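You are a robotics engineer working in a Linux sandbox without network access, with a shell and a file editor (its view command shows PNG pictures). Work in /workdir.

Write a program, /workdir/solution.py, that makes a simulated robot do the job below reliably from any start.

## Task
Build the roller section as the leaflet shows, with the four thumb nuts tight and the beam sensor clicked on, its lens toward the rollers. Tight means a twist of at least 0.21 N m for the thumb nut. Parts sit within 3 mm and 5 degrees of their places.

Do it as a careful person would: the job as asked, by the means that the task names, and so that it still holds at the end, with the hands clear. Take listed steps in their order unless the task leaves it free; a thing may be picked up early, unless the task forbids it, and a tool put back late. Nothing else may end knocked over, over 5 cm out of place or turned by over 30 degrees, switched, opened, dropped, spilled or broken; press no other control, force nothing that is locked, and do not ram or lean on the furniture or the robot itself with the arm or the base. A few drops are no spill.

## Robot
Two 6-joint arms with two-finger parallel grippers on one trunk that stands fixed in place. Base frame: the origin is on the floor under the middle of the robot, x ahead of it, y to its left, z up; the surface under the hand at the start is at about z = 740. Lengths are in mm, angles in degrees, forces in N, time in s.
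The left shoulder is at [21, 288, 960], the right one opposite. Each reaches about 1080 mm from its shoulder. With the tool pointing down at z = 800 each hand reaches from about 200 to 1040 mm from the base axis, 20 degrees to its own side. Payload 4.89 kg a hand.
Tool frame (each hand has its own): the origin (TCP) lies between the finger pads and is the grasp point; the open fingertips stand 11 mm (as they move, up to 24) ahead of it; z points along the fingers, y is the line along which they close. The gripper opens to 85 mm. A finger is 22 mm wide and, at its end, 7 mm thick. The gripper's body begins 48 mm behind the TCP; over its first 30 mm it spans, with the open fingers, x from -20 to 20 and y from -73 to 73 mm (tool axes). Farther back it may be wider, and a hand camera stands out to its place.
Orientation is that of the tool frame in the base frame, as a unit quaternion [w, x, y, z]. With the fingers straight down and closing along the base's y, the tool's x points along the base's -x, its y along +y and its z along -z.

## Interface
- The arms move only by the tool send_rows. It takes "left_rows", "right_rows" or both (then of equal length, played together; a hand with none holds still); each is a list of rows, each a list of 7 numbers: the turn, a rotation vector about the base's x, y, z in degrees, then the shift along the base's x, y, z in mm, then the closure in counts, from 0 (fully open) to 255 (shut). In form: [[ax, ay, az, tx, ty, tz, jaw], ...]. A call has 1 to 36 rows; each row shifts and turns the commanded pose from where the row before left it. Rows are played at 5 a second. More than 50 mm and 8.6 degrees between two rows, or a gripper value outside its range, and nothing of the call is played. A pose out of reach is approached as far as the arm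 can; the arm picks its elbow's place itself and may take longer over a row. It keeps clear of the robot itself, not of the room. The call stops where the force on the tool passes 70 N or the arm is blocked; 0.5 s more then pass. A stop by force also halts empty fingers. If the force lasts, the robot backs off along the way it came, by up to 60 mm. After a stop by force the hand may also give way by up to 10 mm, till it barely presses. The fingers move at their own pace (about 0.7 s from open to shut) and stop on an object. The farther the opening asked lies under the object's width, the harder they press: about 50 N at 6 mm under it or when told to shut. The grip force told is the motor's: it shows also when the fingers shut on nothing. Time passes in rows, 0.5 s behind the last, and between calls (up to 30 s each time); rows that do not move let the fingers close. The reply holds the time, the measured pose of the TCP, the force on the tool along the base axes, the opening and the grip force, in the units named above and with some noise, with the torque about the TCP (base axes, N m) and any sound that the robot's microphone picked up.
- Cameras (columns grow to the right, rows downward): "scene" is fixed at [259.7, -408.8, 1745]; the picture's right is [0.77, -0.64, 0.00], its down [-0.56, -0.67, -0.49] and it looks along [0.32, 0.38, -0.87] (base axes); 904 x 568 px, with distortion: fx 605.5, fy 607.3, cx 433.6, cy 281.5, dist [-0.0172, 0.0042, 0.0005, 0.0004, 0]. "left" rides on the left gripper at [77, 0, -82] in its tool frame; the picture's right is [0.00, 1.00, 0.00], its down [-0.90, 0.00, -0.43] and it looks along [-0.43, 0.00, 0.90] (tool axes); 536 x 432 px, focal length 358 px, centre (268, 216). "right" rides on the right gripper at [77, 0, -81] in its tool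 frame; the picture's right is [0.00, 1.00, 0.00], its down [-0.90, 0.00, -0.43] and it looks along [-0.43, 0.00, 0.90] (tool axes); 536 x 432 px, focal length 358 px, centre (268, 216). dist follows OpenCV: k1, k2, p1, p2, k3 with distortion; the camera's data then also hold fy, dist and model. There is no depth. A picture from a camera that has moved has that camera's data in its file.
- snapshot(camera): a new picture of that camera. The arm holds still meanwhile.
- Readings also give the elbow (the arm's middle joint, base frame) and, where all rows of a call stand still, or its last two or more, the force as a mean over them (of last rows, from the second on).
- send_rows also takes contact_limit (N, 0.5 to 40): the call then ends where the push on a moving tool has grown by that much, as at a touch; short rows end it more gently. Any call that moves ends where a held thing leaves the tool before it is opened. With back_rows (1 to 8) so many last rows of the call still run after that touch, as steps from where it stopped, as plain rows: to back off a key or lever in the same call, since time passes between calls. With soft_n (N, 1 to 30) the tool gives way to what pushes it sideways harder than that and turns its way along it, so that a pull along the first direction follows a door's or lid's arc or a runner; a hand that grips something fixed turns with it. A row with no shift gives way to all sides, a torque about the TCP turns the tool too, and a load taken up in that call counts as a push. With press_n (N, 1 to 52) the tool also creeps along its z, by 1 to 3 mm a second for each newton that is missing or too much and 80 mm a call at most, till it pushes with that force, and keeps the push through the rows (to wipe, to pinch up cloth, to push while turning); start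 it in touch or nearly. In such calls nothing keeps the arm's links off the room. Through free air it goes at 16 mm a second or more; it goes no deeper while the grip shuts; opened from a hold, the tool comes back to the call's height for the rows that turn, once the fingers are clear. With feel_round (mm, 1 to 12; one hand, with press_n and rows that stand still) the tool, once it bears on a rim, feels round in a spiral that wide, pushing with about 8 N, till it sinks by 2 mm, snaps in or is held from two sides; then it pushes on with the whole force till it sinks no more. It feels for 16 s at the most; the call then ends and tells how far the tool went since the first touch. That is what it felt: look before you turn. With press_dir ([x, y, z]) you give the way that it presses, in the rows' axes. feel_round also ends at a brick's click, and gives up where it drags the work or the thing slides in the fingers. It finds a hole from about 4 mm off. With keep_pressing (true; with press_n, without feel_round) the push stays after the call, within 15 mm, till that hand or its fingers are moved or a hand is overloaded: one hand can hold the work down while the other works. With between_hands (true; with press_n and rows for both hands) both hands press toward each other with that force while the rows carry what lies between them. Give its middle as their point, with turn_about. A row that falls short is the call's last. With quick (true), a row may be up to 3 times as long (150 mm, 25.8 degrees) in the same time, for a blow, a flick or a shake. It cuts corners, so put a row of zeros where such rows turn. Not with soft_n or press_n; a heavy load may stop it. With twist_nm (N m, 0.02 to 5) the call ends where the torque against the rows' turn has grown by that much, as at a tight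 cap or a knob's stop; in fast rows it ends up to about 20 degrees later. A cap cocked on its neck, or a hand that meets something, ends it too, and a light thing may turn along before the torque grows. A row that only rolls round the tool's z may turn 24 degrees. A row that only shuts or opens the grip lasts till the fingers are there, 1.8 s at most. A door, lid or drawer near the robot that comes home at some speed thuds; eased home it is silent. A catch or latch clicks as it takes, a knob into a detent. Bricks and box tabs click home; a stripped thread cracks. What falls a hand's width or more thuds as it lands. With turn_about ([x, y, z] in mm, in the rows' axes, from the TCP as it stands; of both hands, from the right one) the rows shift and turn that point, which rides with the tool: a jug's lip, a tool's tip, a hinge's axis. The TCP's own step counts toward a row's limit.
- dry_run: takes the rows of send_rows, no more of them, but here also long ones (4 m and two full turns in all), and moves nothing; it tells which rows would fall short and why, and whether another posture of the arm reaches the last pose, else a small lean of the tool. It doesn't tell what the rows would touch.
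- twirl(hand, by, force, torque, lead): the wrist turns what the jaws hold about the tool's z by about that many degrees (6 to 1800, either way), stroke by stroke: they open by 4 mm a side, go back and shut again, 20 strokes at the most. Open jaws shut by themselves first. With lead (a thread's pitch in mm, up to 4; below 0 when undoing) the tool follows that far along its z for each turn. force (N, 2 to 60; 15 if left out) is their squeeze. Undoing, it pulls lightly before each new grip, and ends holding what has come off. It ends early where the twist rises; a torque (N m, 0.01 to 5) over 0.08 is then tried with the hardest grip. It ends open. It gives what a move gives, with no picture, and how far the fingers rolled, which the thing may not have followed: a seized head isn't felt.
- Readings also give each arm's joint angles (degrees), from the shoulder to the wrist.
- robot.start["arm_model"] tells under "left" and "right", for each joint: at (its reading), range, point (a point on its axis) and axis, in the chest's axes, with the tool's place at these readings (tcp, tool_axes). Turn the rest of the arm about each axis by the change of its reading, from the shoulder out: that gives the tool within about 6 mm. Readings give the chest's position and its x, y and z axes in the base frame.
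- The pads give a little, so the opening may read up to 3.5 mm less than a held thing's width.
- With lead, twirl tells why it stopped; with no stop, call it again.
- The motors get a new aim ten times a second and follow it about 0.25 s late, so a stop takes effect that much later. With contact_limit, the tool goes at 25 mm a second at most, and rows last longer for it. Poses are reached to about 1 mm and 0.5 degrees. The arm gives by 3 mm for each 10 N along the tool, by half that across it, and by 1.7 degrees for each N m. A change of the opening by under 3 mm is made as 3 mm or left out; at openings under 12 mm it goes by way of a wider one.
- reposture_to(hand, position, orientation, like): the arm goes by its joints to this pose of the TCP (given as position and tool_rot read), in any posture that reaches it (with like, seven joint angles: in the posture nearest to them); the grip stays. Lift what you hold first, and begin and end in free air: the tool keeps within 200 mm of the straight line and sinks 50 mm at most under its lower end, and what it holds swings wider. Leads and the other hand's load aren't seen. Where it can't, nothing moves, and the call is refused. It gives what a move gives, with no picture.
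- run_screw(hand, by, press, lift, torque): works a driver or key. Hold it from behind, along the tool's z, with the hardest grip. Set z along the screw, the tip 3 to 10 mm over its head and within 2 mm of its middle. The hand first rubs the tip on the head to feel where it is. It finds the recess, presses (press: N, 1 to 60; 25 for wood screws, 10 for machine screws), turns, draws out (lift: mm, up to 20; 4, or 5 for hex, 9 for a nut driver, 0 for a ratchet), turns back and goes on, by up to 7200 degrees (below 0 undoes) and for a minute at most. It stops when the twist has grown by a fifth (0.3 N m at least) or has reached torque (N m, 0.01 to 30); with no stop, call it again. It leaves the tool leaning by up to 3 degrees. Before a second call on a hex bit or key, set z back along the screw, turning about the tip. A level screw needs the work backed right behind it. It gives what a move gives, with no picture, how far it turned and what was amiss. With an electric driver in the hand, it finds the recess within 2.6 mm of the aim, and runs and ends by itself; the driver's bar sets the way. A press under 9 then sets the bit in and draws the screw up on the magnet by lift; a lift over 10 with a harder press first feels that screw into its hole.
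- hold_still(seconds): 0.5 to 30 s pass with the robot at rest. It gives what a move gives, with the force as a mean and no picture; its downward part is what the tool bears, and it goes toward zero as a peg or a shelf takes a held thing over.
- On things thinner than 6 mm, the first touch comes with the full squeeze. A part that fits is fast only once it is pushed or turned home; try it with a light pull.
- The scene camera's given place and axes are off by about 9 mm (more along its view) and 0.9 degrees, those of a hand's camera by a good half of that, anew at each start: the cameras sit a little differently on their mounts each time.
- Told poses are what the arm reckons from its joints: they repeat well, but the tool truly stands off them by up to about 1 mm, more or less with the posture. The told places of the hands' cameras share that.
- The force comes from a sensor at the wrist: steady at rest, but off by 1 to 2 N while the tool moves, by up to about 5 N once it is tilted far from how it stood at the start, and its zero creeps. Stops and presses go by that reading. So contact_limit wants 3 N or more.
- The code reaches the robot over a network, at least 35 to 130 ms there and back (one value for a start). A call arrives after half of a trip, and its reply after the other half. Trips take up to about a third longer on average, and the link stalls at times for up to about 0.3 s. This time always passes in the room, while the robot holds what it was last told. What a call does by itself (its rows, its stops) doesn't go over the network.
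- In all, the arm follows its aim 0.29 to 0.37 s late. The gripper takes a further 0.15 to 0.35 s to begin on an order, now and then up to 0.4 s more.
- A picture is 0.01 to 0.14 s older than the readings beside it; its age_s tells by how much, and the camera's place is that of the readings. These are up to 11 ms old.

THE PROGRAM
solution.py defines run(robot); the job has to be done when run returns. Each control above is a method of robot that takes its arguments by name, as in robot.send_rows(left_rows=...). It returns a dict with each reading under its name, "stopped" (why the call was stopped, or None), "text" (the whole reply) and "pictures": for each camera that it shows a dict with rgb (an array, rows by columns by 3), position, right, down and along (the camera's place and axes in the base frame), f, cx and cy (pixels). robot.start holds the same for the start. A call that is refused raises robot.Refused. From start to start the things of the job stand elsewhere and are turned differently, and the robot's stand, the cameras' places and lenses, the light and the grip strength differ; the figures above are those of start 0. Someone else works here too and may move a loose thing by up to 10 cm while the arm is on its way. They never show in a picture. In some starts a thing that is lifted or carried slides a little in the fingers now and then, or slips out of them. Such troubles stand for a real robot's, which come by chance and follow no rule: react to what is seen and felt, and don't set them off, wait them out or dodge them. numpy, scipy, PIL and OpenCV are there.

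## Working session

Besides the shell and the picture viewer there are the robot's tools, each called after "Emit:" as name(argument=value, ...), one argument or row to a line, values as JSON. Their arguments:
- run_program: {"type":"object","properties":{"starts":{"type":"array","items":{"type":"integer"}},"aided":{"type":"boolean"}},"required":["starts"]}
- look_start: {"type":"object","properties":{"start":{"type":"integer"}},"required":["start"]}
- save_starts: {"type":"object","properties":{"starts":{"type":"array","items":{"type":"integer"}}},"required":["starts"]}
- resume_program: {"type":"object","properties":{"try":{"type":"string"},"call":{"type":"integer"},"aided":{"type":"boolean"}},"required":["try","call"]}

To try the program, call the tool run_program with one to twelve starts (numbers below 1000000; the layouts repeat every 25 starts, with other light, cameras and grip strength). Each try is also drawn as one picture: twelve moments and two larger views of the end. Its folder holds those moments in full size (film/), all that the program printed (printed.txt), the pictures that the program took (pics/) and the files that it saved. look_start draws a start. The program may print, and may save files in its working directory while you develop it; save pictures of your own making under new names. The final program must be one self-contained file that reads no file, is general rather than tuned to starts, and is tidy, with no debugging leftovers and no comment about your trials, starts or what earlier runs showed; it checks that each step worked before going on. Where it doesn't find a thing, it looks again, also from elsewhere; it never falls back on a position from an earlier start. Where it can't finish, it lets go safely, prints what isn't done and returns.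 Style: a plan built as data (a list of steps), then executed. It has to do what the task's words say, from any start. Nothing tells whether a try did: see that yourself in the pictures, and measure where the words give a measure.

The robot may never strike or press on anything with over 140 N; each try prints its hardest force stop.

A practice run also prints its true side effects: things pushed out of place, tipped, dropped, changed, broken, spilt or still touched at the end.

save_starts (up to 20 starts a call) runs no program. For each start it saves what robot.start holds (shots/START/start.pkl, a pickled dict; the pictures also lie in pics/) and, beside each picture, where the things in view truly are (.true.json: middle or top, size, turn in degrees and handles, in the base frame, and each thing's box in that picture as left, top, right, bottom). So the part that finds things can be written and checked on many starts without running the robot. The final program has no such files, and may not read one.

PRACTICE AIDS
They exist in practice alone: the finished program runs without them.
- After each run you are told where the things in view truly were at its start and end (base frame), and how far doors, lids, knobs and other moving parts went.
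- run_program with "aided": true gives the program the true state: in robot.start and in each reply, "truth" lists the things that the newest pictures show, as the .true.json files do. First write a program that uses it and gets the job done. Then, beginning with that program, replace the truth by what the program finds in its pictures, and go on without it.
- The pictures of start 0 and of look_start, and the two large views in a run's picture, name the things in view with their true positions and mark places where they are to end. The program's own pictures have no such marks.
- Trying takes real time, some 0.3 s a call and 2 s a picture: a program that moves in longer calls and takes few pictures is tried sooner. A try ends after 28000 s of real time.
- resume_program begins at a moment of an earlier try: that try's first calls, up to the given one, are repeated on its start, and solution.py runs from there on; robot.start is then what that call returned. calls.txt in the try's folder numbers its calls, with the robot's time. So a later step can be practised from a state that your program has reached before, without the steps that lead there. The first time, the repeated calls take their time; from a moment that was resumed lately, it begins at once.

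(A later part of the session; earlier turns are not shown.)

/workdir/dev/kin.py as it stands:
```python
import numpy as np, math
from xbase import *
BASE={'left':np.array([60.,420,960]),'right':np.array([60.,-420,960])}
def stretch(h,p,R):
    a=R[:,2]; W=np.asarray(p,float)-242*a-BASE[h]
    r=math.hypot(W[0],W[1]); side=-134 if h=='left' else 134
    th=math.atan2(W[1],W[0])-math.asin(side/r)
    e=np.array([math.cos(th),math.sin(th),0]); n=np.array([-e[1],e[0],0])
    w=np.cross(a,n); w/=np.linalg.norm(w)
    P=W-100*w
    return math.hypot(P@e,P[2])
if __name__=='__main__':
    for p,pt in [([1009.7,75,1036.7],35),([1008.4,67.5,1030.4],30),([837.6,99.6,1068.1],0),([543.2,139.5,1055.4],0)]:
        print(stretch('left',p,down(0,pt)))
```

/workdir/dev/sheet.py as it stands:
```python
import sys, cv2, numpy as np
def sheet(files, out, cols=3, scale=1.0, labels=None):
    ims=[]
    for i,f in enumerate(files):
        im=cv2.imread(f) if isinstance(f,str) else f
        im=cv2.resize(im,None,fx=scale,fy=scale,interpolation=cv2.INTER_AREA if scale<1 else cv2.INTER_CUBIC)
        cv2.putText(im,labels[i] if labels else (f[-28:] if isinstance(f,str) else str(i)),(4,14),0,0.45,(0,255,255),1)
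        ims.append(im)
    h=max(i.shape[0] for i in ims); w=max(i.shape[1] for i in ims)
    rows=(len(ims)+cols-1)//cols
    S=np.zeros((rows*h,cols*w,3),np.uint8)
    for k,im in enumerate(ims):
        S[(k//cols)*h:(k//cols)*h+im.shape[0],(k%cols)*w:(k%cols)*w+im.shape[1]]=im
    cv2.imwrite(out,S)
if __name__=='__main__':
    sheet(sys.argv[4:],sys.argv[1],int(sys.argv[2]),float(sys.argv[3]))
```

```bash
cd /workdir; ls; ls dev dev/src; wc -l dev/src/*; cat dev/build.py
```

```text
dev
pics
runs
shots
solution.py
start0
view
dev:
build.py
geo.py
kin.py
lg.sh
m1.py
m2.py
m3.py
m4.py
m5.py
r1.py
rect.py
sheet.py
showpics.py
sol.py
src
x1.py
x10.py
x11.py
x12.py
x13.py
x2.py
x3.py
x4.py
x5.py
x6.py
x7.py
x8.py
x9.py
xb2.py
xbase.py

dev/src:
10_head.py
20_shapes.py
25_parts.py
30_view.py
40_hand.py
   72 dev/src/10_head.py
  122 dev/src/20_shapes.py
   65 dev/src/25_parts.py
  115 dev/src/30_view.py
  118 dev/src/40_hand.py
  492 total
import glob,sys,os
here=os.path.dirname(os.path.abspath(__file__))
def source(upto=99):
    return ''.join(open(f).read() for f in sorted(glob.glob(here+'/src/*.py')) if int(os.path.basename(f)[:2])<=upto)
if __name__=='__main__':
    open(here+'/sol.py','w').write(source())
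    open(here+'/../solution.py','w').write(source()+''.join(open(here+'/'+f).read() for f in sys.argv[1:]))
```

```bash
cd /workdir; cat dev/src/10_head.py dev/src/20_shapes.py dev/src/25_parts.py
```

```text
"""Builds the roller section of the leaflet with two arms and their hand cameras.

Lengths are in mm, angles in degrees, forces in N. A pose is a 4 x 4 matrix.
"""
import itertools
import math
from collections import namedtuple

import cv2
import numpy as np
from scipy.spatial import cKDTree
from scipy.spatial.transform import Rotation

X, Y, Z = np.eye(3)


# ------------------------------------------------------------------------------------ poses

def pose(turn=None, at=(0, 0, 0)):
    result = np.eye(4)
    if turn is not None:
        result[:3, :3] = turn
    result[:3, 3] = at
    return result


def shift(x=0.0, y=0.0, z=0.0):
    return pose(at=(x, y, z))


def turn(axis, degrees=1.0):
    return pose(Rotation.from_rotvec(np.asarray(axis, float) * degrees, degrees=True).as_matrix())


def inverse(p):
    return pose(p[:3, :3].T, -p[:3, :3].T @ p[:3, 3])


def apply(p, points):
    return np.asarray(points, float) @ p[:3, :3].T + p[:3, 3]


def moved(p, by):
    """The pose p shifted along the base axes."""
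    return pose(p[:3, :3], p[:3, 3] + by)


def turn_vector(matrix):
    return Rotation.from_matrix(matrix[:3, :3]).as_rotvec(degrees=True)


def nudged(p, step):
    """The pose p shifted and turned along its own axes by six small amounts."""
    return p @ pose(turn(step[3:])[:3, :3], step[:3])


def offset(start, end):
    """The six amounts by which start has to be nudged to become end."""
    between = inverse(start) @ end
    return np.r_[between[:3, 3], turn_vector(between)]


def heading(vector):
    return math.degrees(math.atan2(vector[1], vector[0]))


def unit(vector):
    return vector / (np.linalg.norm(vector, axis=-1, keepdims=True) + 1e-12)


def flat(x, y, z, yaw):
    return shift(x, y, z) @ turn(Z, yaw)


# ------------------------------------------------------------------------------------ shapes

class Solid:
    """A convex prism: a counter-clockwise polygon in the plane across an axis, drawn along it."""

    def __init__(self, polygon, axis, low, high, round_=False, edged=True):
        a, b, along = np.roll(np.eye(3), -(axis + 1), 0)
        polygon = np.asarray(polygon, float)
        ring = polygon[:, :1] * a + polygon[:, 1:] * b
        sides = unit(np.cross(np.roll(ring, -1, 0) - ring, along))
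        self.planes = np.vstack([np.c_[sides, -(sides * ring).sum(1)], np.r_[-along, low], np.r_[along, -high]])
        self.corners = np.vstack([ring + low * along, ring + high * along])
        self.barrel = (ring.mean(0), along, np.linalg.norm(ring[0] - ring.mean(0)), low, high) if round_ else None
        self.edges = []
        for i, (p, q) in enumerate(zip(ring, np.roll(ring, -1, 0)) if edged else ()):
            self.edges += [(p + h * along, q + h * along, sides[i], s * along) for h, s in ((low, -1), (high, 1))]
            if not round_:
                self.edges.append((p + low * along, p + high * along, sides[i], sides[i - 1]))


def box(x, y, z, edged=True):
    return Solid([(x[0], y[0]), (x[1], y[0]), (x[1], y[1]), (x[0], y[1])], 2, *z, edged=edged)


def circle(middle, radius, count=20):
    angles = np.arange(count) * 2 * math.pi / count
    return np.asarray(middle, float) + radius * np.c_[np.cos(angles), np.sin(angles)]


def cylinder(middle, radius, axis, low, high):
    return Solid(circle(middle, radius), axis, low, high, round_=True)


def mark(polygon, axis, level, facing):
    """The edges of a hole or a patch on a face."""
    a, b, along = np.roll(np.eye(3), -(axis + 1), 0)
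    ring = np.asarray(polygon, float) @ np.array([a, b]) + level * along
    return [(p, q, facing * along, facing * along) for p, q in zip(ring, np.roll(ring, -1, 0))]


class Shape:
    """A union of solids, with points along its edges."""

    def __init__(self, solids, marks=(), spacing=3.0):
        self.solids, self.spacing = solids, spacing
        self.corners = np.vstack([s.corners for s in solids])
        self.low, self.high = self.corners.min(0), self.corners.max(0)
        self.spheres = [(s.corners.mean(0), np.linalg.norm(s.corners - s.corners.mean(0), axis=1).max())
                        for s in solids]
        rows = [self.dotted(*edge) for s in solids for edge in s.edges]
        dots = np.vstack(rows) if rows else np.zeros((0, 12))
        across = unit(dots[:, 6:9] - dots[:, 9:12])
        rise = unit(dots[:, 6:9] + dots[:, 9:12])
        buried = np.any([self.depth(dots[:, :3] + 0.3 * way) > -0.02 for way in (across, -across, rise)], 0)
        self.dots = np.vstack([dots[~buried]] + [self.dotted(*edge) for edge in marks])

    def dotted(self, p, q, face, other_face):
        count = max(1, int(np.linalg.norm(q - p) / self.spacing))
        points = p + ((np.arange(count) + 0.5) / count)[:, None] * (q - p)
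        return np.c_[points, np.tile(np.r_[unit(q - p), face, other_face], (count, 1))]

    def depth(self, points, within=np.inf):
        """How deep the points lie in the shape; outside, about minus their distance."""
        best = np.full(len(points), -min(within, 1e3))
        for solid, (middle, radius) in zip(self.solids, self.spheres):
            near = np.flatnonzero(((points - middle) ** 2).sum(1) < (radius + within) ** 2)
            if len(near):
                inside = -(points[near] @ solid.planes[:, :3].T + solid.planes[:, 3]).max(1)
                best[near] = np.maximum(best[near], inside)
        return best

    def hides(self, eye, points, shrink=0.25):
        """Which of the points cannot be seen from the eye."""
        hidden = np.zeros(len(points), bool)
        rays = points - eye
        ways = unit(rays)
        for solid, (middle, radius) in zip(self.solids, self.spheres):
            to_middle = middle - eye
            near = np.flatnonzero(to_middle @ to_middle - (ways @ to_middle) ** 2 < (radius + abs(shrink)) ** 2)
            if len(near):
                slope = rays[near] @ solid.planes[:, :3].T + 1e-9
                meet = -(solid.planes[:, :3] @ eye + solid.planes[:, 3] + shrink) / slope
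                enter = np.where(slope < 0, meet, 0).max(1)
                leave = np.where(slope > 0, meet, 1).min(1)
                hidden[near] |= enter < leave
        return hidden

    def outline(self, eye):
        """Visible edge points, their directions and, for those on a silhouette, the way out of it."""
        rows = [self.dots]
        for solid in self.solids:
            if solid.barrel and solid.edges:
                middle, along, radius, low, high = solid.barrel
                toward = eye - middle - along * ((eye - middle) @ along)
                share = radius / max(np.linalg.norm(toward), radius * 1.01)
                for side in (-1, 1):
                    out = share * unit(toward) + side * math.sqrt(1 - share ** 2) * np.cross(along, unit(toward))
                    foot = middle + radius * out
                    rows.append(self.dotted(foot + low * along, foot + high * along,
                                            out + unit(toward), out - unit(toward)))
        dots = np.vstack(rows)
        facing = np.stack([((eye - dots[:, :3]) * dots[:, k:k + 3]).sum(1) > 0 for k in (6, 9)])
        dots, rim = dots[facing.any(0)], (facing.sum(0) == 1)[facing.any(0)]
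        seen = ~self.hides(eye, dots[:, :3])
        return dots[seen, :3], dots[seen, 3:6], ((dots[:, 6:9] + dots[:, 9:12]) * rim[:, None])[seen]


class Body:
    """A shape at a pose."""

    def __init__(self, kind, at, shape=None):
        self.kind, self.pose, self.shape = kind, at, shape or SHAPES[kind]

    @property
    def at(self):
        return self.pose[:3, 3]

    def hides(self, eye, points, shrink=0.25):
        back = inverse(self.pose)
        return self.shape.hides(apply(back, eye), apply(back, points), shrink)


# ------------------------------------------------------------------------------------ the parts
# The frame's x runs from the sensor's end to the end stop, its y toward the sensor's side, and
# its origin lies on the table. Every other part has its origin in its middle and x along itself.

TABLE = 740.0
SLOTS = [-147.0 + 42 * i for i in range(8)]
SIDE_Y, SIDE_TOP, SLOT_FLOOR = 84.5, 46.0, 32.0
STUD_X, STUD_TOP = 126.0, 97.0
STOP_X, STOP_FLOOR = 174.0, 16.0
PEG_X, PEG_TOP = -177.0, 58.0


def frame_shape():
    solids = []
    gaps = [(x - 4.3, x + 4.3) for x in SLOTS] + [(STOP_X - 3.45, STOP_X + 3.45)]
    ends = [-190] + [x for gap in gaps for x in gap] + [190]
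    for y in (-SIDE_Y, SIDE_Y):
        across = (y - 8, y + 8)
        solids.append(box((-190, 190), across, (4, STOP_FLOOR)))
        solids.append(box((-190, gaps[-1][0]), across, (STOP_FLOOR, SLOT_FLOOR)))
        for a, b in zip(ends[::2], ends[1::2]):
            cut_a, cut_b = (2 if abs(x) < 190 else 0.01 for x in (a, b))
            tooth = [(STOP_FLOOR, a), (SIDE_TOP - cut_a, a), (SIDE_TOP, a + cut_a),
                     (SIDE_TOP, b - cut_b), (SIDE_TOP - cut_b, b), (STOP_FLOOR, b)]
            solids.append(Solid(tooth, 1, *across))
        solids += [cylinder((x, y), 3, 2, SIDE_TOP, STUD_TOP) for x in (-STUD_X, STUD_X)]
    solids += [box((x - 15, x + 15), (8 - SIDE_Y, SIDE_Y - 8), (4, 12)) for x in (-160, 0, 160)]
    solids.append(box((PEG_X - 4, PEG_X + 4), (SIDE_Y - 4, SIDE_Y + 4), (SIDE_TOP, PEG_TOP)))
    return Shape(solids, spacing=4.0)


def roller_shape():
    return Shape([cylinder((0, 0), radius, 0, -half, half) for radius, half in ((12.5, 71.3), (10.4, 75), (4, 88.5))])


def holes(level):
    return [edge for x in (-STUD_X, STUD_X) for edge in mark(circle((x, 0), 3.6), 2, level, 1)]


def nut_shape():
    corners = circle((0, 0), 1, 16) * np.tile([14.0, 12.4], 8)[:, None]
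    lobes = [Solid(corners[(i + np.array([-1, 0, 1, 7, 8, 9])) % 16], 2, -8, 7) for i in (0, 2, 4, 6)]
    return Shape(lobes, mark(circle((0, 0), 5), 2, 8, 1) + mark(circle((0, 0), 3), 2, 8, 1), spacing=1.5)


def sensor_shape():
    socket = mark([(-4.3, -4.3), (4.3, -4.3), (4.3, 4.3), (-4.3, 4.3)], 2, -19.5, -1)
    return Shape([box((-10.5, 10.5), (-12.5, 12.5), (-19.5, 19.5))], socket, spacing=1.5)


SHAPES = {
    'frame': frame_shape(),
    'lane roller': roller_shape(),
    'brake roller': roller_shape(),
    'keeper bar': Shape([box((-160, 160), (-8, 8), (-4, 4))], holes(4)),
    'guide rail': Shape([box((-160, 160), (-8, 8), (0, 14))]
                        + [box((x - 12, x + 12), (-8, 8), (-14, 0)) for x in (-STUD_X, STUD_X)], holes(14)),
    'thumb nut': nut_shape(),
    'end stop': Shape([box((-74, 74), (-9, 9), (-27.5, 27.5)), box((-91, 91), (-3, 3), (-27.5, 16))]),
    'beam sensor': sensor_shape(),
    'tray': Shape([box((-90, 90), (-98, 98), (0, 4)), box((-90, -78), (-98, 98), (4, 27)),
                   box((78, 90), (-98, 98), (4, 27))]),
}
```

```bash
cd /workdir; cat dev/src/30_view.py dev/src/40_hand.py dev/xb2.py
```

```text
# ------------------------------------------------------------------------------------ pictures

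def tip_lead(width):
    """How far the fingertips stand ahead of the TCP at an opening."""
    return float(np.interp(width, (0, 16, 30, 45, 60, 72, 86), (24.0, 23.9, 23.2, 21.5, 18.7, 15.6, 11.0)))


def finger_shadow(width):
    """Boxes in the tool frame that cover all of the gripper that its own camera sees."""
    inner, tip = width / 2, tip_lead(width)
    solids = []
    for side in (-1, 1):
        for half_x, thickness, z in ((11, 8, (-40, 0)), (9, 16, (-45, -12)), (20, 60, (-90, -38))):
            y = sorted((side * inner, side * (inner + thickness)))
            solids.append(box((-half_x, half_x), y, (tip + z[0], tip + z[1]), edged=False))
    return Shape(solids)


class View:
    """A picture of a hand camera. The camera's pose is the tool's, followed by the hand's mount."""

    def __init__(self, picture, tool, width, hand):
        self.rgb = picture['rgb'].astype(np.float32)
        self.f, self.centre = picture['f'], np.array([picture['cx'], picture['cy']]) - 0.5
        self.size = np.array(self.rgb.shape[1::-1])
        self.tool, self.hand = tool, hand
        self.fingers = Body('fingers', tool, finger_shadow(width))
        self.smooth = cv2.GaussianBlur(self.rgb, (0, 0), 0.7)

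    @property
    def camera(self):
        return self.tool @ self.hand.mount

    @property
    def eye(self):
        return self.camera[:3, 3]

    def project(self, points):
        local = apply(inverse(self.camera), points)
        return self.f * local[..., :2] / np.maximum(local[..., 2:], 1.0) + self.centre

    def on_level(self, pixels, z):
        """Where the rays of the pixels meet the level z."""
        pixels = np.asarray(pixels, float)
        rays = np.concatenate([(pixels - self.centre) / self.f, np.ones(pixels.shape[:-1] + (1,))], -1)
        rays = rays @ self.camera[:3, :3].T
        return self.eye + rays * ((z - self.eye[2]) / np.minimum(rays[..., 2:], -1e-3))

    def shows(self, points, others=(), border=4):
        pixels = self.project(points)
        seen = ((pixels >= border) & (pixels < self.size - 1 - border)).all(1)
        for body, grow in [(self.fingers, 2.0)] + [(other, 1.0) for other in others]:
            which = np.flatnonzero(seen)
            seen[which] = ~body.hides(self.eye, points[which], -grow)
        return seen


def sample(image, pixels):
    pixels = pixels.astype(np.float32)
    return cv2.remap(image, pixels[..., 0], pixels[..., 1], cv2.INTER_LINEAR, borderMode=cv2.BORDER_REPLICATE)


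Matches = namedtuple('Matches', 'points slope miss weight')


def match_edges(view, body, reach, others=(), by_colour=False):
    """Seeks the body's edges in the picture, up to reach pixels across each of them.

    Gives the edge points, the pixels that each moves across its edge per mm, the pixels
    by which it misses the picture's edge, and how clear that edge is (0 to 1).
    """
    points, ways, outs = body.shape.outline(apply(inverse(body.pose), view.eye))
    points, ways, outs = apply(body.pose, points), ways @ body.pose[:3, :3].T, outs @ body.pose[:3, :3].T
    pixels = view.project(points)
    along = view.project(points + 0.1 * ways) - pixels
    keep = view.shows(points, others) & (np.linalg.norm(along, axis=1) > 0.02)
    along = unit(along)
    across = np.c_[-along[:, 1], along[:, 0]]
    if by_colour:
        keep &= np.abs(outs).sum(1) > 0
    elif keep.any():
        i, j = cKDTree(pixels).query_pairs(5.0, output_type='ndarray').T
        gap = np.abs(((pixels[i] - pixels[j]) * across[i]).sum(1))
        close = (gap > 0.6) & (gap < 2.4) & (np.abs((along[i] * along[j]).sum(1)) > 0.97)
        keep[i[close]] = keep[j[close]] = False
    if keep.sum() < 3:
        return Matches(np.zeros((0, 3)), np.zeros((0, 3)), np.zeros(0), np.zeros(0))
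    points, pixels, along, across, outs = (a[keep] for a in (points, pixels, along, across, outs))
    slope = np.stack([((view.project(points + 0.1 * axis) - pixels) * across).sum(1) / 0.1 for axis in (X, Y, Z)], 1)

    steps = np.arange(-reach - 1.0, reach + 1.01, 0.5)
    lines = pixels[:, None] + steps[None, :, None] * across[:, None]
    image = view.likeness(body.kind) if by_colour else view.smooth
    profile = sum(sample(image, lines + s * along[:, None]) for s in (-1, 0, 1)) / 3
    change = profile[:, 2:] - profile[:, :-2]
    if by_colour:
        strength, clear = -change * np.sign((slope * outs).sum(1))[:, None], 0.12
    else:
        strength, clear = np.linalg.norm(change, axis=2), 16.0
    peak = (strength[:, 1:-1] >= strength[:, :-2]) & (strength[:, 1:-1] > strength[:, 2:])
    merit = np.minimum(strength[:, 1:-1], 3 * clear) * peak * np.exp(-0.8 * (steps[2:-2] / reach) ** 2)
    best, rows = merit.argmax(1) + 1, np.arange(len(points))
    before, top, after = (strength[rows, best + k] for k in (-1, 0, 1))
    miss = steps[best + 1] + 0.25 * np.clip((before - after) / (before - 2 * top + after - 1e-9), -1, 1)
    return Matches(points, slope, miss, np.clip(top / clear - 0.25, 0, 1) * (merit.max(1) > 0))


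def equations(matches, frame, softness):
    """Weighted rows that tie a nudge of the pose 'frame' to the misses of the edges."""
    slope = matches.slope @ frame[:3, :3]
    arm = apply(inverse(frame), matches.points)
    weight = np.sqrt(matches.weight / (1 + (matches.miss / softness) ** 2))
    return np.c_[slope, np.radians(np.cross(arm, slope))] * weight[:, None], matches.miss * weight


# ------------------------------------------------------------------------------------ the arms

MOUNT = pose(np.array([[0, -0.90262, -0.43043], [1, 0, 0], [0, -0.43043, 0.90262]]), (77, 0, -82))
DOWN = pose(np.diag([-1.0, 1.0, -1.0]))
HAND_LENGTH, WRIST_LENGTH, ARM_OFFSET, FULL_STRETCH = 242.0, 100.0, 134.0, 811.0


def pointing(at, yaw=0.0, pitch=0.0):
    """A tool pose with the fingers down, leaning by pitch toward the heading yaw."""
    return flat(*at, yaw) @ turn(Y, -pitch) @ DOWN


class Trouble(Exception):
    """Something did not work out as it should."""


class Link:
    """The robot and its newest readings."""

    def __init__(self, robot):
        self.robot, self.readings = robot, robot.start

    def call(self, control, **arguments):
        try:
            reply = getattr(self.robot, control)(**arguments)
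        except self.robot.Refused as refusal:
            raise Trouble(f'{control} was refused: {refusal}') from refusal
        if 'left_position' in reply:
            self.readings = reply
        return reply


class Hand:
    """One arm with its gripper and camera."""

    def __init__(self, link, name):
        self.link, self.name = link, name
        self.side = 1 if name == 'left' else -1
        self.base = np.add(link.readings['chest position'], link.robot.start['arm_model'][name]['point'][0])
        self.mount, self.jaw = MOUNT.copy(), 0

    def reading(self, what):
        return np.array(self.link.readings[f'{self.name}_{what}'], float)

    @property
    def tool(self):
        w, x, y, z = self.reading('tool_rot')
        return pose(Rotation.from_quat([x, y, z, w]).as_matrix(), self.reading('position'))

    @property
    def width(self):
        return float(self.reading('grip_width'))

    def posture(self, tool):
        """How far the arm is stretched at a tool pose, and how far its wrist is rolled and bent."""
        wrist = tool[:3, 3] - HAND_LENGTH * tool[:3, 2] - self.base
        aside = math.asin(min(1.0, ARM_OFFSET / math.hypot(*wrist[:2])))
        bearing = math.atan2(wrist[1], wrist[0]) + self.side * aside
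        ahead = np.array([math.cos(bearing), math.sin(bearing), 0])
        across = np.array([-ahead[1], ahead[0], 0])
        link = unit(np.cross(tool[:3, 2], across))
        end = wrist - WRIST_LENGTH * link
        roll = heading((-link @ tool[:3, 0], -link @ tool[:3, 1]))
        return math.hypot(end @ ahead, end[2]), roll, math.degrees(math.asin(across @ tool[:3, 2]))

    def reaches(self, tool):
        stretch, roll, bend = self.posture(tool)
        return 230 < stretch <= FULL_STRETCH and abs(roll) < 168 and abs(bend) < 62 and tool[1, 3] * self.side > -230

    def pulled_in(self, tool):
        """The pose, shifted toward the arm's base as far as is needed to reach it."""
        inward = unit((self.base - tool[:3, 3] + HAND_LENGTH * tool[:3, 2]) * (1, 1, 0))
        for _ in range(3):
            tool = moved(tool, inward * 1.1 * max(0.0, self.posture(tool)[0] - FULL_STRETCH + 1))
        return tool

    def looking_at(self, target, distance, yaw, pitch=0.0):
        """The tool pose at which the camera has the target in the middle of its picture."""
        tool = pointing((0, 0, 0), yaw, pitch)
        return moved(tool, target - apply(tool @ self.mount, distance * Z))

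    def send(self, rows, **options):
        """Plays rows of turns and shifts. Gives the reason if they were stopped."""
        rows = [[*map(float, row), self.jaw] for row in rows]
        for first in range(0, len(rows), 36):
            stopped = self.link.call('send_rows', **{f'{self.name}_rows': rows[first:first + 36]}, **options)['stopped']
            if stopped:
                return stopped
        return None

    def rows_through(self, goals, step=45.0, turn_step=8.0):
        rows, start = [], self.tool
        for goal in goals:
            change = np.r_[turn_vector(goal @ inverse(start)), goal[:3, 3] - start[:3, 3]]
            count = math.ceil(max(np.linalg.norm(change[:3]) / turn_step, np.linalg.norm(change[3:]) / step, 0.01))
            rows += [change / count] * count
            start = goal
        return rows

    def go(self, *goals, step=45.0, rest=0, **options):
        return self.send(self.rows_through(goals, step) + [np.zeros(6)] * rest, **options)

    def slide(self, by, step=45.0, rest=0, **options):
        return self.go(moved(self.tool, by), step=step, rest=rest, **options)

    def set_opening(self, width):
        self.jaw = int(round(np.clip(255 * (1 - width / 85.3), 0, 255)))

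    def grip(self, width):
        self.set_opening(width)
        self.send([np.zeros(6)])

    def snap(self):
        picture = self.link.call('snapshot', camera=self.name)['pictures'][self.name]
        axes = Rotation.from_matrix(np.stack([picture[k] for k in ('right', 'down', 'along')], 1)).as_matrix()
        return View(picture, pose(axes @ MOUNT[:3, :3].T, self.reading('position')), self.width, self)


import pickle
np.set_printoptions(precision=2, suppress=True, linewidth=160)
LOG=open('log.txt','w'); PICS=[]
def say(*a): print(*a,file=LOG,flush=True)
_call=Link.call
def call(self,control,**k):
    r=_call(self,control,**k)
    if control=='snapshot':
        h=k['camera']; p=dict(r['pictures'][h]); p['name']=h; p['truth']=r.get('truth')
        if h!='scene': p['tcp']=np.array(self.readings[h+'_position']); p['width']=self.readings[h+'_grip_width']
        say('  snap',len(PICS),h); PICS.append(p)
    elif control!='dry_run':
        h=k.get('hand') or ('left' if 'left_rows' in k else 'right')
        rows=k.get(h+'_rows'); o={a:b for a,b in k.items() if not a.endswith('_rows') and a!='hand'}
        extra=[l[:200] for l in r['text'].split('\n') if not l.startswith(('left','right','chest','time_s','joints allow'))]
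        say(control[:5],h[0],np.array(rows)[:,:6].sum(0).round(1) if rows else '',o or '','->',r[h+'_position'],'t',r['time_s'],'F',r.get(h+'_mean force') or r[h+'_contact_force'],'T',r[h+'_ft_torque'],'w',r[h+'_grip_width'],r[h+'_grip_force'],*extra)
    return r
Link.call=call
def done(): pickle.dump(PICS,open('pics.pkl','wb'))
def settle(h,goal,lift=4):
    for i in range(3):
        e=goal[:3,3]-h.tool[:3,3]
        if np.abs(e[:2]).max()<.35 and np.abs(turn_vector(goal@inverse(h.tool))).max()<.33: break
        h.go(moved(goal,lift*Z),goal,rest=1)
F=flat(794.2,9.65,739.6,-87.24)
```

```bash
cd /workdir; cat dev/m1.py; echo ------; cat dev/r1.py | head -60; echo -----; cat dev/showpics.py; cat dev/lg.sh; ls runs | tr '\n' ' '; ls shots | tr '\n' ' '
```

```text
import pickle,time
from build import source
exec(source(30))
np.set_printoptions(precision=2, suppress=True, linewidth=160)
class H: pass
P=pickle.load(open('../runs/005_start0/pics.pkl','rb'))
def camof(p):
    u,_,vt=np.linalg.svd(np.stack([p['right'],p['down'],p['along']],1)); return pose(u@vt,p['position'])
NOM=pose(np.array([[0,1,0],[-.9026,0,-.4305],[-.4305,0,.9026]]).T,(77,0,-81)); u,_,vt=np.linalg.svd(NOM[:3,:3]); NOM[:3,:3]=u@vt
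def mkviews(P,k,h):
    V=[]
    for p in P:
        t=camof(p)@inverse(NOM); t[:3,3]=p['tcp']+k*(t[:3,3]-p['tcp'])
        V.append(View(p,t,p['width'],h))
    return V
def bundle(V,fr,h,reaches=(8,8,5,5,3,3,2,2,2),jit=(0.3,0.03)):
    told=[v.tool.copy() for v in V]
    for reach in reaches:
        n=12+6*len(V); A=np.zeros((n,n)); b=np.zeros(n); rs=[]
        for i,v in enumerate(V):
            m=match_edges(v,fr,reach)
            soft=reach/5
            J1,r=equations(m,fr.pose,soft); J2,_=equations(m,v.camera,soft); J3,_=equations(m,v.tool,soft)
            J=np.c_[J1,-J2,-J3]; idx=np.r_[0:12,12+6*i:18+6*i]
            A[np.ix_(idx,idx)]+=J.T@J; b[idx]+=J.T@r
            w=1/np.repeat(jit,3)**2*(10 if reach>4 else 1)
            A[idx[12:],idx[12:]]+=w; b[idx[12:]]-=w*offset(told[i],v.tool)
            rs.append(np.median(np.abs(m.miss[m.weight>.5])))
        A+=np.eye(n)*1e-3
        d=np.linalg.solve(A,b)
        fr.pose=nudged(fr.pose,d[:6]); h.mount=nudged(h.mount,d[6:12])
        for i,v in enumerate(V): v.tool=nudged(v.tool,d[12+6*i:18+6*i])
    J=np.array([np.r_[v.tool[:3,3]-t[:3,3],offset(t,v.tool)[3:]] for v,t in zip(V,told)])
    return np.array(rs),J
def draw(v,bodies,s=2,reach=2,others=()):
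    im=cv2.resize(v.rgb[:,:,::-1].astype(np.uint8),None,fx=s,fy=s,interpolation=cv2.INTER_CUBIC)
    for b in bodies:
        m=match_edges(v,b,reach,others)
        for q,ms,w in zip(v.project(m.points),m.miss,m.weight):
            cv2.circle(im,tuple(((q+.5)*s*16-8).astype(int)),16,(128,128,128) if w<.3 else (0,255,0) if abs(ms)<.5 else (0,0,255),-1,cv2.LINE_AA,4)
    return im
if __name__=='__main__':
  for k in (0,1,-1):
    h=H(); h.mount=NOM.copy()
    V=mkviews(P[:15],k,h); fr=Body('frame',flat(794.5,9,740,-87))
    t=time.time(); rs,J=bundle(V,fr,h)
    print('k',k,'mount',h.mount[:3,3],offset(NOM,h.mount)[3:],'frame',fr.at,turn_vector(fr.pose),'jit',J.std(0),time.time()-t); print(rs)
    if k==0: cv2.imwrite('../view/a.png',np.hstack([draw(V[i],[fr]) for i in (1,11)]))
------
import json,glob,sys
from build import source
exec(source(40))
from kin import stretch
def things(s):
    T={}
    for c in ('scene','left','right'):
        for t in json.load(open(f'../shots/{s}/pics/000_{c}.true.json'))['things']: T[(t['name'],*t['centre'])]=t
    return list(T.values())
if __name__=='__main__':
  names=set()
  for s in range(20):
    T=things(s); names|={t['name'] for t in T}
    f=[t for t in T if t['name']=='roller frame'][0]; F=flat(*f['centre'][:2],740,f['yaw'])
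    out=[]
    for off,p in ((46,0),(88,0),(46,20),(88,20),(46,35),(88,35)):
        best=1e9
        for h,sg in (('left',-1),('right',1)):
            g=pointing(apply(F,[sg*off,84.5,47+11*math.sin(math.radians(p))]),f['yaw']+(0 if sg<0 else 180),p)@shift(z=-24)
            best=min(best,stretch(h,g[:3,3]+[0,0,55],g[:3,:3]))
        out.append(round(best))
    st=[t for t in T if t['name']=='end stop']; so=[]
    if st:
      st=st[0]; S=flat(*st['centre'],st['yaw']+90)
      for off,p,r in ((0,0,0),(40,0,0),(40,30,0),(55,45,0),(40,30,15)):
        best=1e9
        for h in ('left','right'):
          for fl in (0,180):
           for rr in (r,-r):
            g=S@turn(Z,fl)@turn(X,rr)@pointing([-off,0,12],0,p)@shift(z=-24); best=min(best,stretch(h,g[:3,3]+[0,0,20],g[:3,:3]))
        so.append(round(best))
      so=[st['centre'][:2],st['yaw'],so]
    print(s,f['centre'][:2],f['yaw'],out,so,[(t['name'],apply(inverse(F),t['centre']).round().tolist(),t['size'],t['yaw']) for t in T if t['name'] not in('roller frame','lane roller','brake roller','keeper bar','guide rail','end stop','thumb nut')])
  print(names)
-----
import sys,pickle,numpy as np
sys.path.insert(0,'/workdir/dev')
from sheet import sheet
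P=pickle.load(open(sys.argv[1]+'/pics.pkl','rb')); I=eval(sys.argv[2]) if len(sys.argv)>2 else range(len(P))
sheet([np.ascontiguousarray(P[i]['rgb'][:,:,::-1]) for i in I],'/workdir/view/a.png',int(sys.argv[3]) if len(sys.argv)>3 else 4,float(sys.argv[4]) if len(sys.argv)>4 else .6,[str(i) for i in I])
#!/bin/bash
grep -v '  snap' runs/$1_start*/log.txt | sed 's/stopped in row/STOP row/; s/(\(left\|right\) hand): the force on the tool changed.*//; s/  */ /g' | cut -c1-${2:-300}
002_start1 003_start0 004_start1 004_start16 004_start2 004_start3 004_start4 004_start5 004_start6 004_start7 005_start0 006_start0 007_start0 008_start0 009_start0 010_start0 011_start0 012_start0 013_start0 014_start0 015_start0 016_start0 016_start1 016_start2 016_start3 016_start4 016_start5 016_start6 016_start7 016_start8 016_start9 017_start10 017_start11 017_start12 017_start13 017_start14 017_start15 017_start16 017_start17 017_start18 017_start19 0 1 10 11 12 13 14 15 16 17 18 19 2 3 4 5 6 7 8 9 
```

```bash
cd /workdir; python3 dev/showpics.py runs/016_start0 "[0,1,2,3,4,8,9,10,11,12,5,6]" 4 0.85; python3 - <<'E'
import pickle
P=pickle.load(open('runs/016_start0/pics.pkl','rb'))
print(P[0].keys())
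for t in P[1]['truth']: print(t)
E
```

```text
dict_keys(['position', 'right', 'down', 'along', 'f', 'cx', 'cy', 'age_s', 'rgb', 'name', 'truth', 'tcp', 'width'])
{'name': 'roller frame', 'centre': [794.0, 9.0, 787.0], 'size': [380.0, 185.0, 95.0], 'yaw': -87.0, 'tilt': 0, 'foot_top_z': [740.0, 835.0]}
{'name': 'lane roller', 'centre': [789.0, 322.0, 764.0], 'size': [178.0, 25.0, 25.0], 'yaw': -95.0, 'tilt': 0, 'foot_top_z': [752.0, 776.0]}
{'name': 'lane roller', 'centre': [845.0, 317.0, 764.0], 'size': [178.0, 25.0, 25.0], 'yaw': -95.0, 'tilt': 0, 'foot_top_z': [752.0, 776.0]}
{'name': 'lane roller', 'centre': [945.0, 363.0, 755.0], 'size': [178.0, 25.0, 25.0], 'yaw': 53.0, 'tilt': 4, 'foot_top_z': [739.0, 772.0]}
{'name': 'lane roller', 'centre': [557.0, 217.0, 752.0], 'size': [178.0, 25.0, 25.0], 'yaw': 92.0, 'tilt': 0, 'foot_top_z': [740.0, 765.0]}
{'name': 'lane roller', 'centre': [772.0, -299.0, 764.0], 'size': [178.0, 25.0, 25.0], 'yaw': -89.0, 'tilt': 0, 'foot_top_z': [752.0, 776.0]}
{'name': 'brake roller', 'centre': [892.0, -289.0, 757.0], 'size': [178.0, 25.0, 25.0], 'yaw': 3.0, 'tilt': 0, 'foot_top_z': [745.0, 770.0]}
{'name': 'lane roller', 'centre': [745.0, -436.0, 752.0], 'size': [178.0, 25.0, 25.0], 'yaw': 5.0, 'tilt': 0, 'foot_top_z': [740.0, 765.0]}
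{'name': 'lane roller', 'centre': [716.0, -300.0, 764.0], 'size': [178.0, 25.0, 25.0], 'yaw': -89.0, 'tilt': 0, 'foot_top_z': [752.0, 776.0]}
{'name': 'keeper bar', 'centre': [648.0, 180.0, 744.0], 'size': [320.0, 16.0, 8.0], 'yaw': -84.0, 'tilt': 0, 'foot_top_z': [740.0, 748.0]}
{'name': 'guide rail', 'centre': [510.0, 299.0, 754.0], 'size': [320.0, 16.0, 28.0], 'yaw': -90.0, 'tilt': 0, 'foot_top_z': [740.0, 768.0]}
{'name': 'keeper bar', 'centre': [629.0, -179.0, 744.0], 'size': [320.0, 16.0, 8.0], 'yaw': 96.0, 'tilt': 0, 'foot_top_z': [740.0, 748.0]}
{'name': 'guide rail', 'centre': [574.0, -138.0, 754.0], 'size': [320.0, 16.0, 28.0], 'yaw': -92.0, 'tilt': 0, 'foot_top_z': [740.0, 768.0]}
{'name': 'end stop', 'centre': [967.0, -123.0, 768.0], 'size': [18.0, 182.0, 56.0], 'yaw': -11.0, 'tilt': 0, 'foot_top_z': [740.0, 796.0]}
{'name': 'thumb nut', 'centre': [570.0, 439.0, 748.0], 'size': [28.0, 28.0, 16.0], 'yaw': -86.0, 'tilt': 0, 'foot_top_z': [740.0, 756.0]}
{'name': 'thumb nut', 'centre': [756.0, 513.0, 748.0], 'size': [28.0, 28.0, 16.0], 'yaw': 22.0, 'tilt': 0, 'foot_top_z': [740.0, 756.0]}
```

View /workdir/view/a.png

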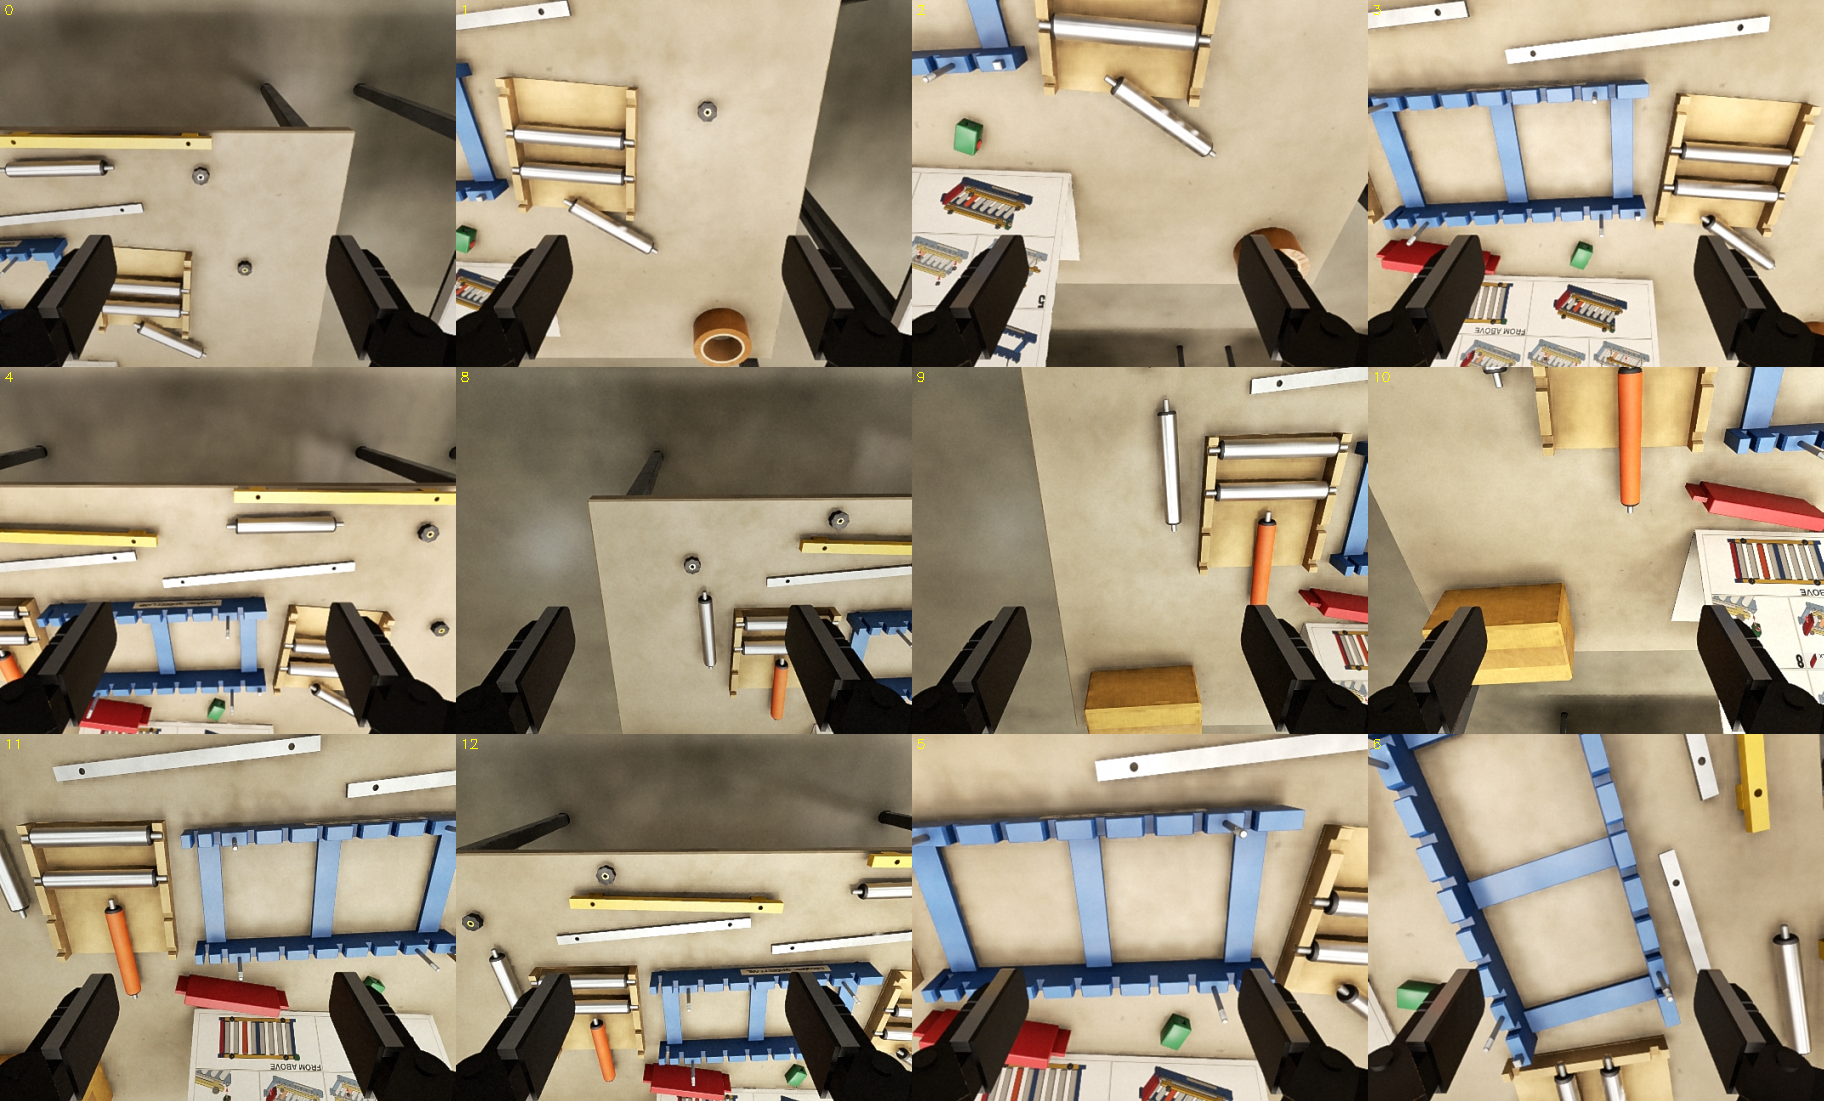

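```bash
cd /workdir; cat dev/sheet.py; cat > dev/s2.py <<'E'
import sys,pickle,glob,numpy as np
sys.path.insert(0,'/workdir/dev')
from sheet import sheet
def load(s): return pickle.load(open(glob.glob(f'/workdir/runs/01[67]_start{s}/pics.pkl')[0],'rb'))
if __name__=='__main__':
    I=eval(sys.argv[1]); ims=[np.ascontiguousarray(load(s)[i]['rgb'][:,:,::-1]) for s,i in I]
    sheet(ims,'/workdir/view/a.png',int(sys.argv[2]),float(sys.argv[3]),[str(x) for x in I])
E
python3 dev/s2.py "[(s,3 if s%2 else 11) for s in range(20)]" 5 0.72
```

```text
import sys, cv2, numpy as np
def sheet(files, out, cols=3, scale=1.0, labels=None):
    ims=[]
    for i,f in enumerate(files):
        im=cv2.imread(f) if isinstance(f,str) else f
        im=cv2.resize(im,None,fx=scale,fy=scale,interpolation=cv2.INTER_AREA if scale<1 else cv2.INTER_CUBIC)
        cv2.putText(im,labels[i] if labels else (f[-28:] if isinstance(f,str) else str(i)),(4,14),0,0.45,(0,255,255),1)
        ims.append(im)
    h=max(i.shape[0] for i in ims); w=max(i.shape[1] for i in ims)
    rows=(len(ims)+cols-1)//cols
    S=np.zeros((rows*h,cols*w,3),np.uint8)
    for k,im in enumerate(ims):
        S[(k//cols)*h:(k//cols)*h+im.shape[0],(k%cols)*w:(k%cols)*w+im.shape[1]]=im
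    cv2.imwrite(out,S)
if __name__=='__main__':
    sheet(sys.argv[4:],sys.argv[1],int(sys.argv[2]),float(sys.argv[3]))
```

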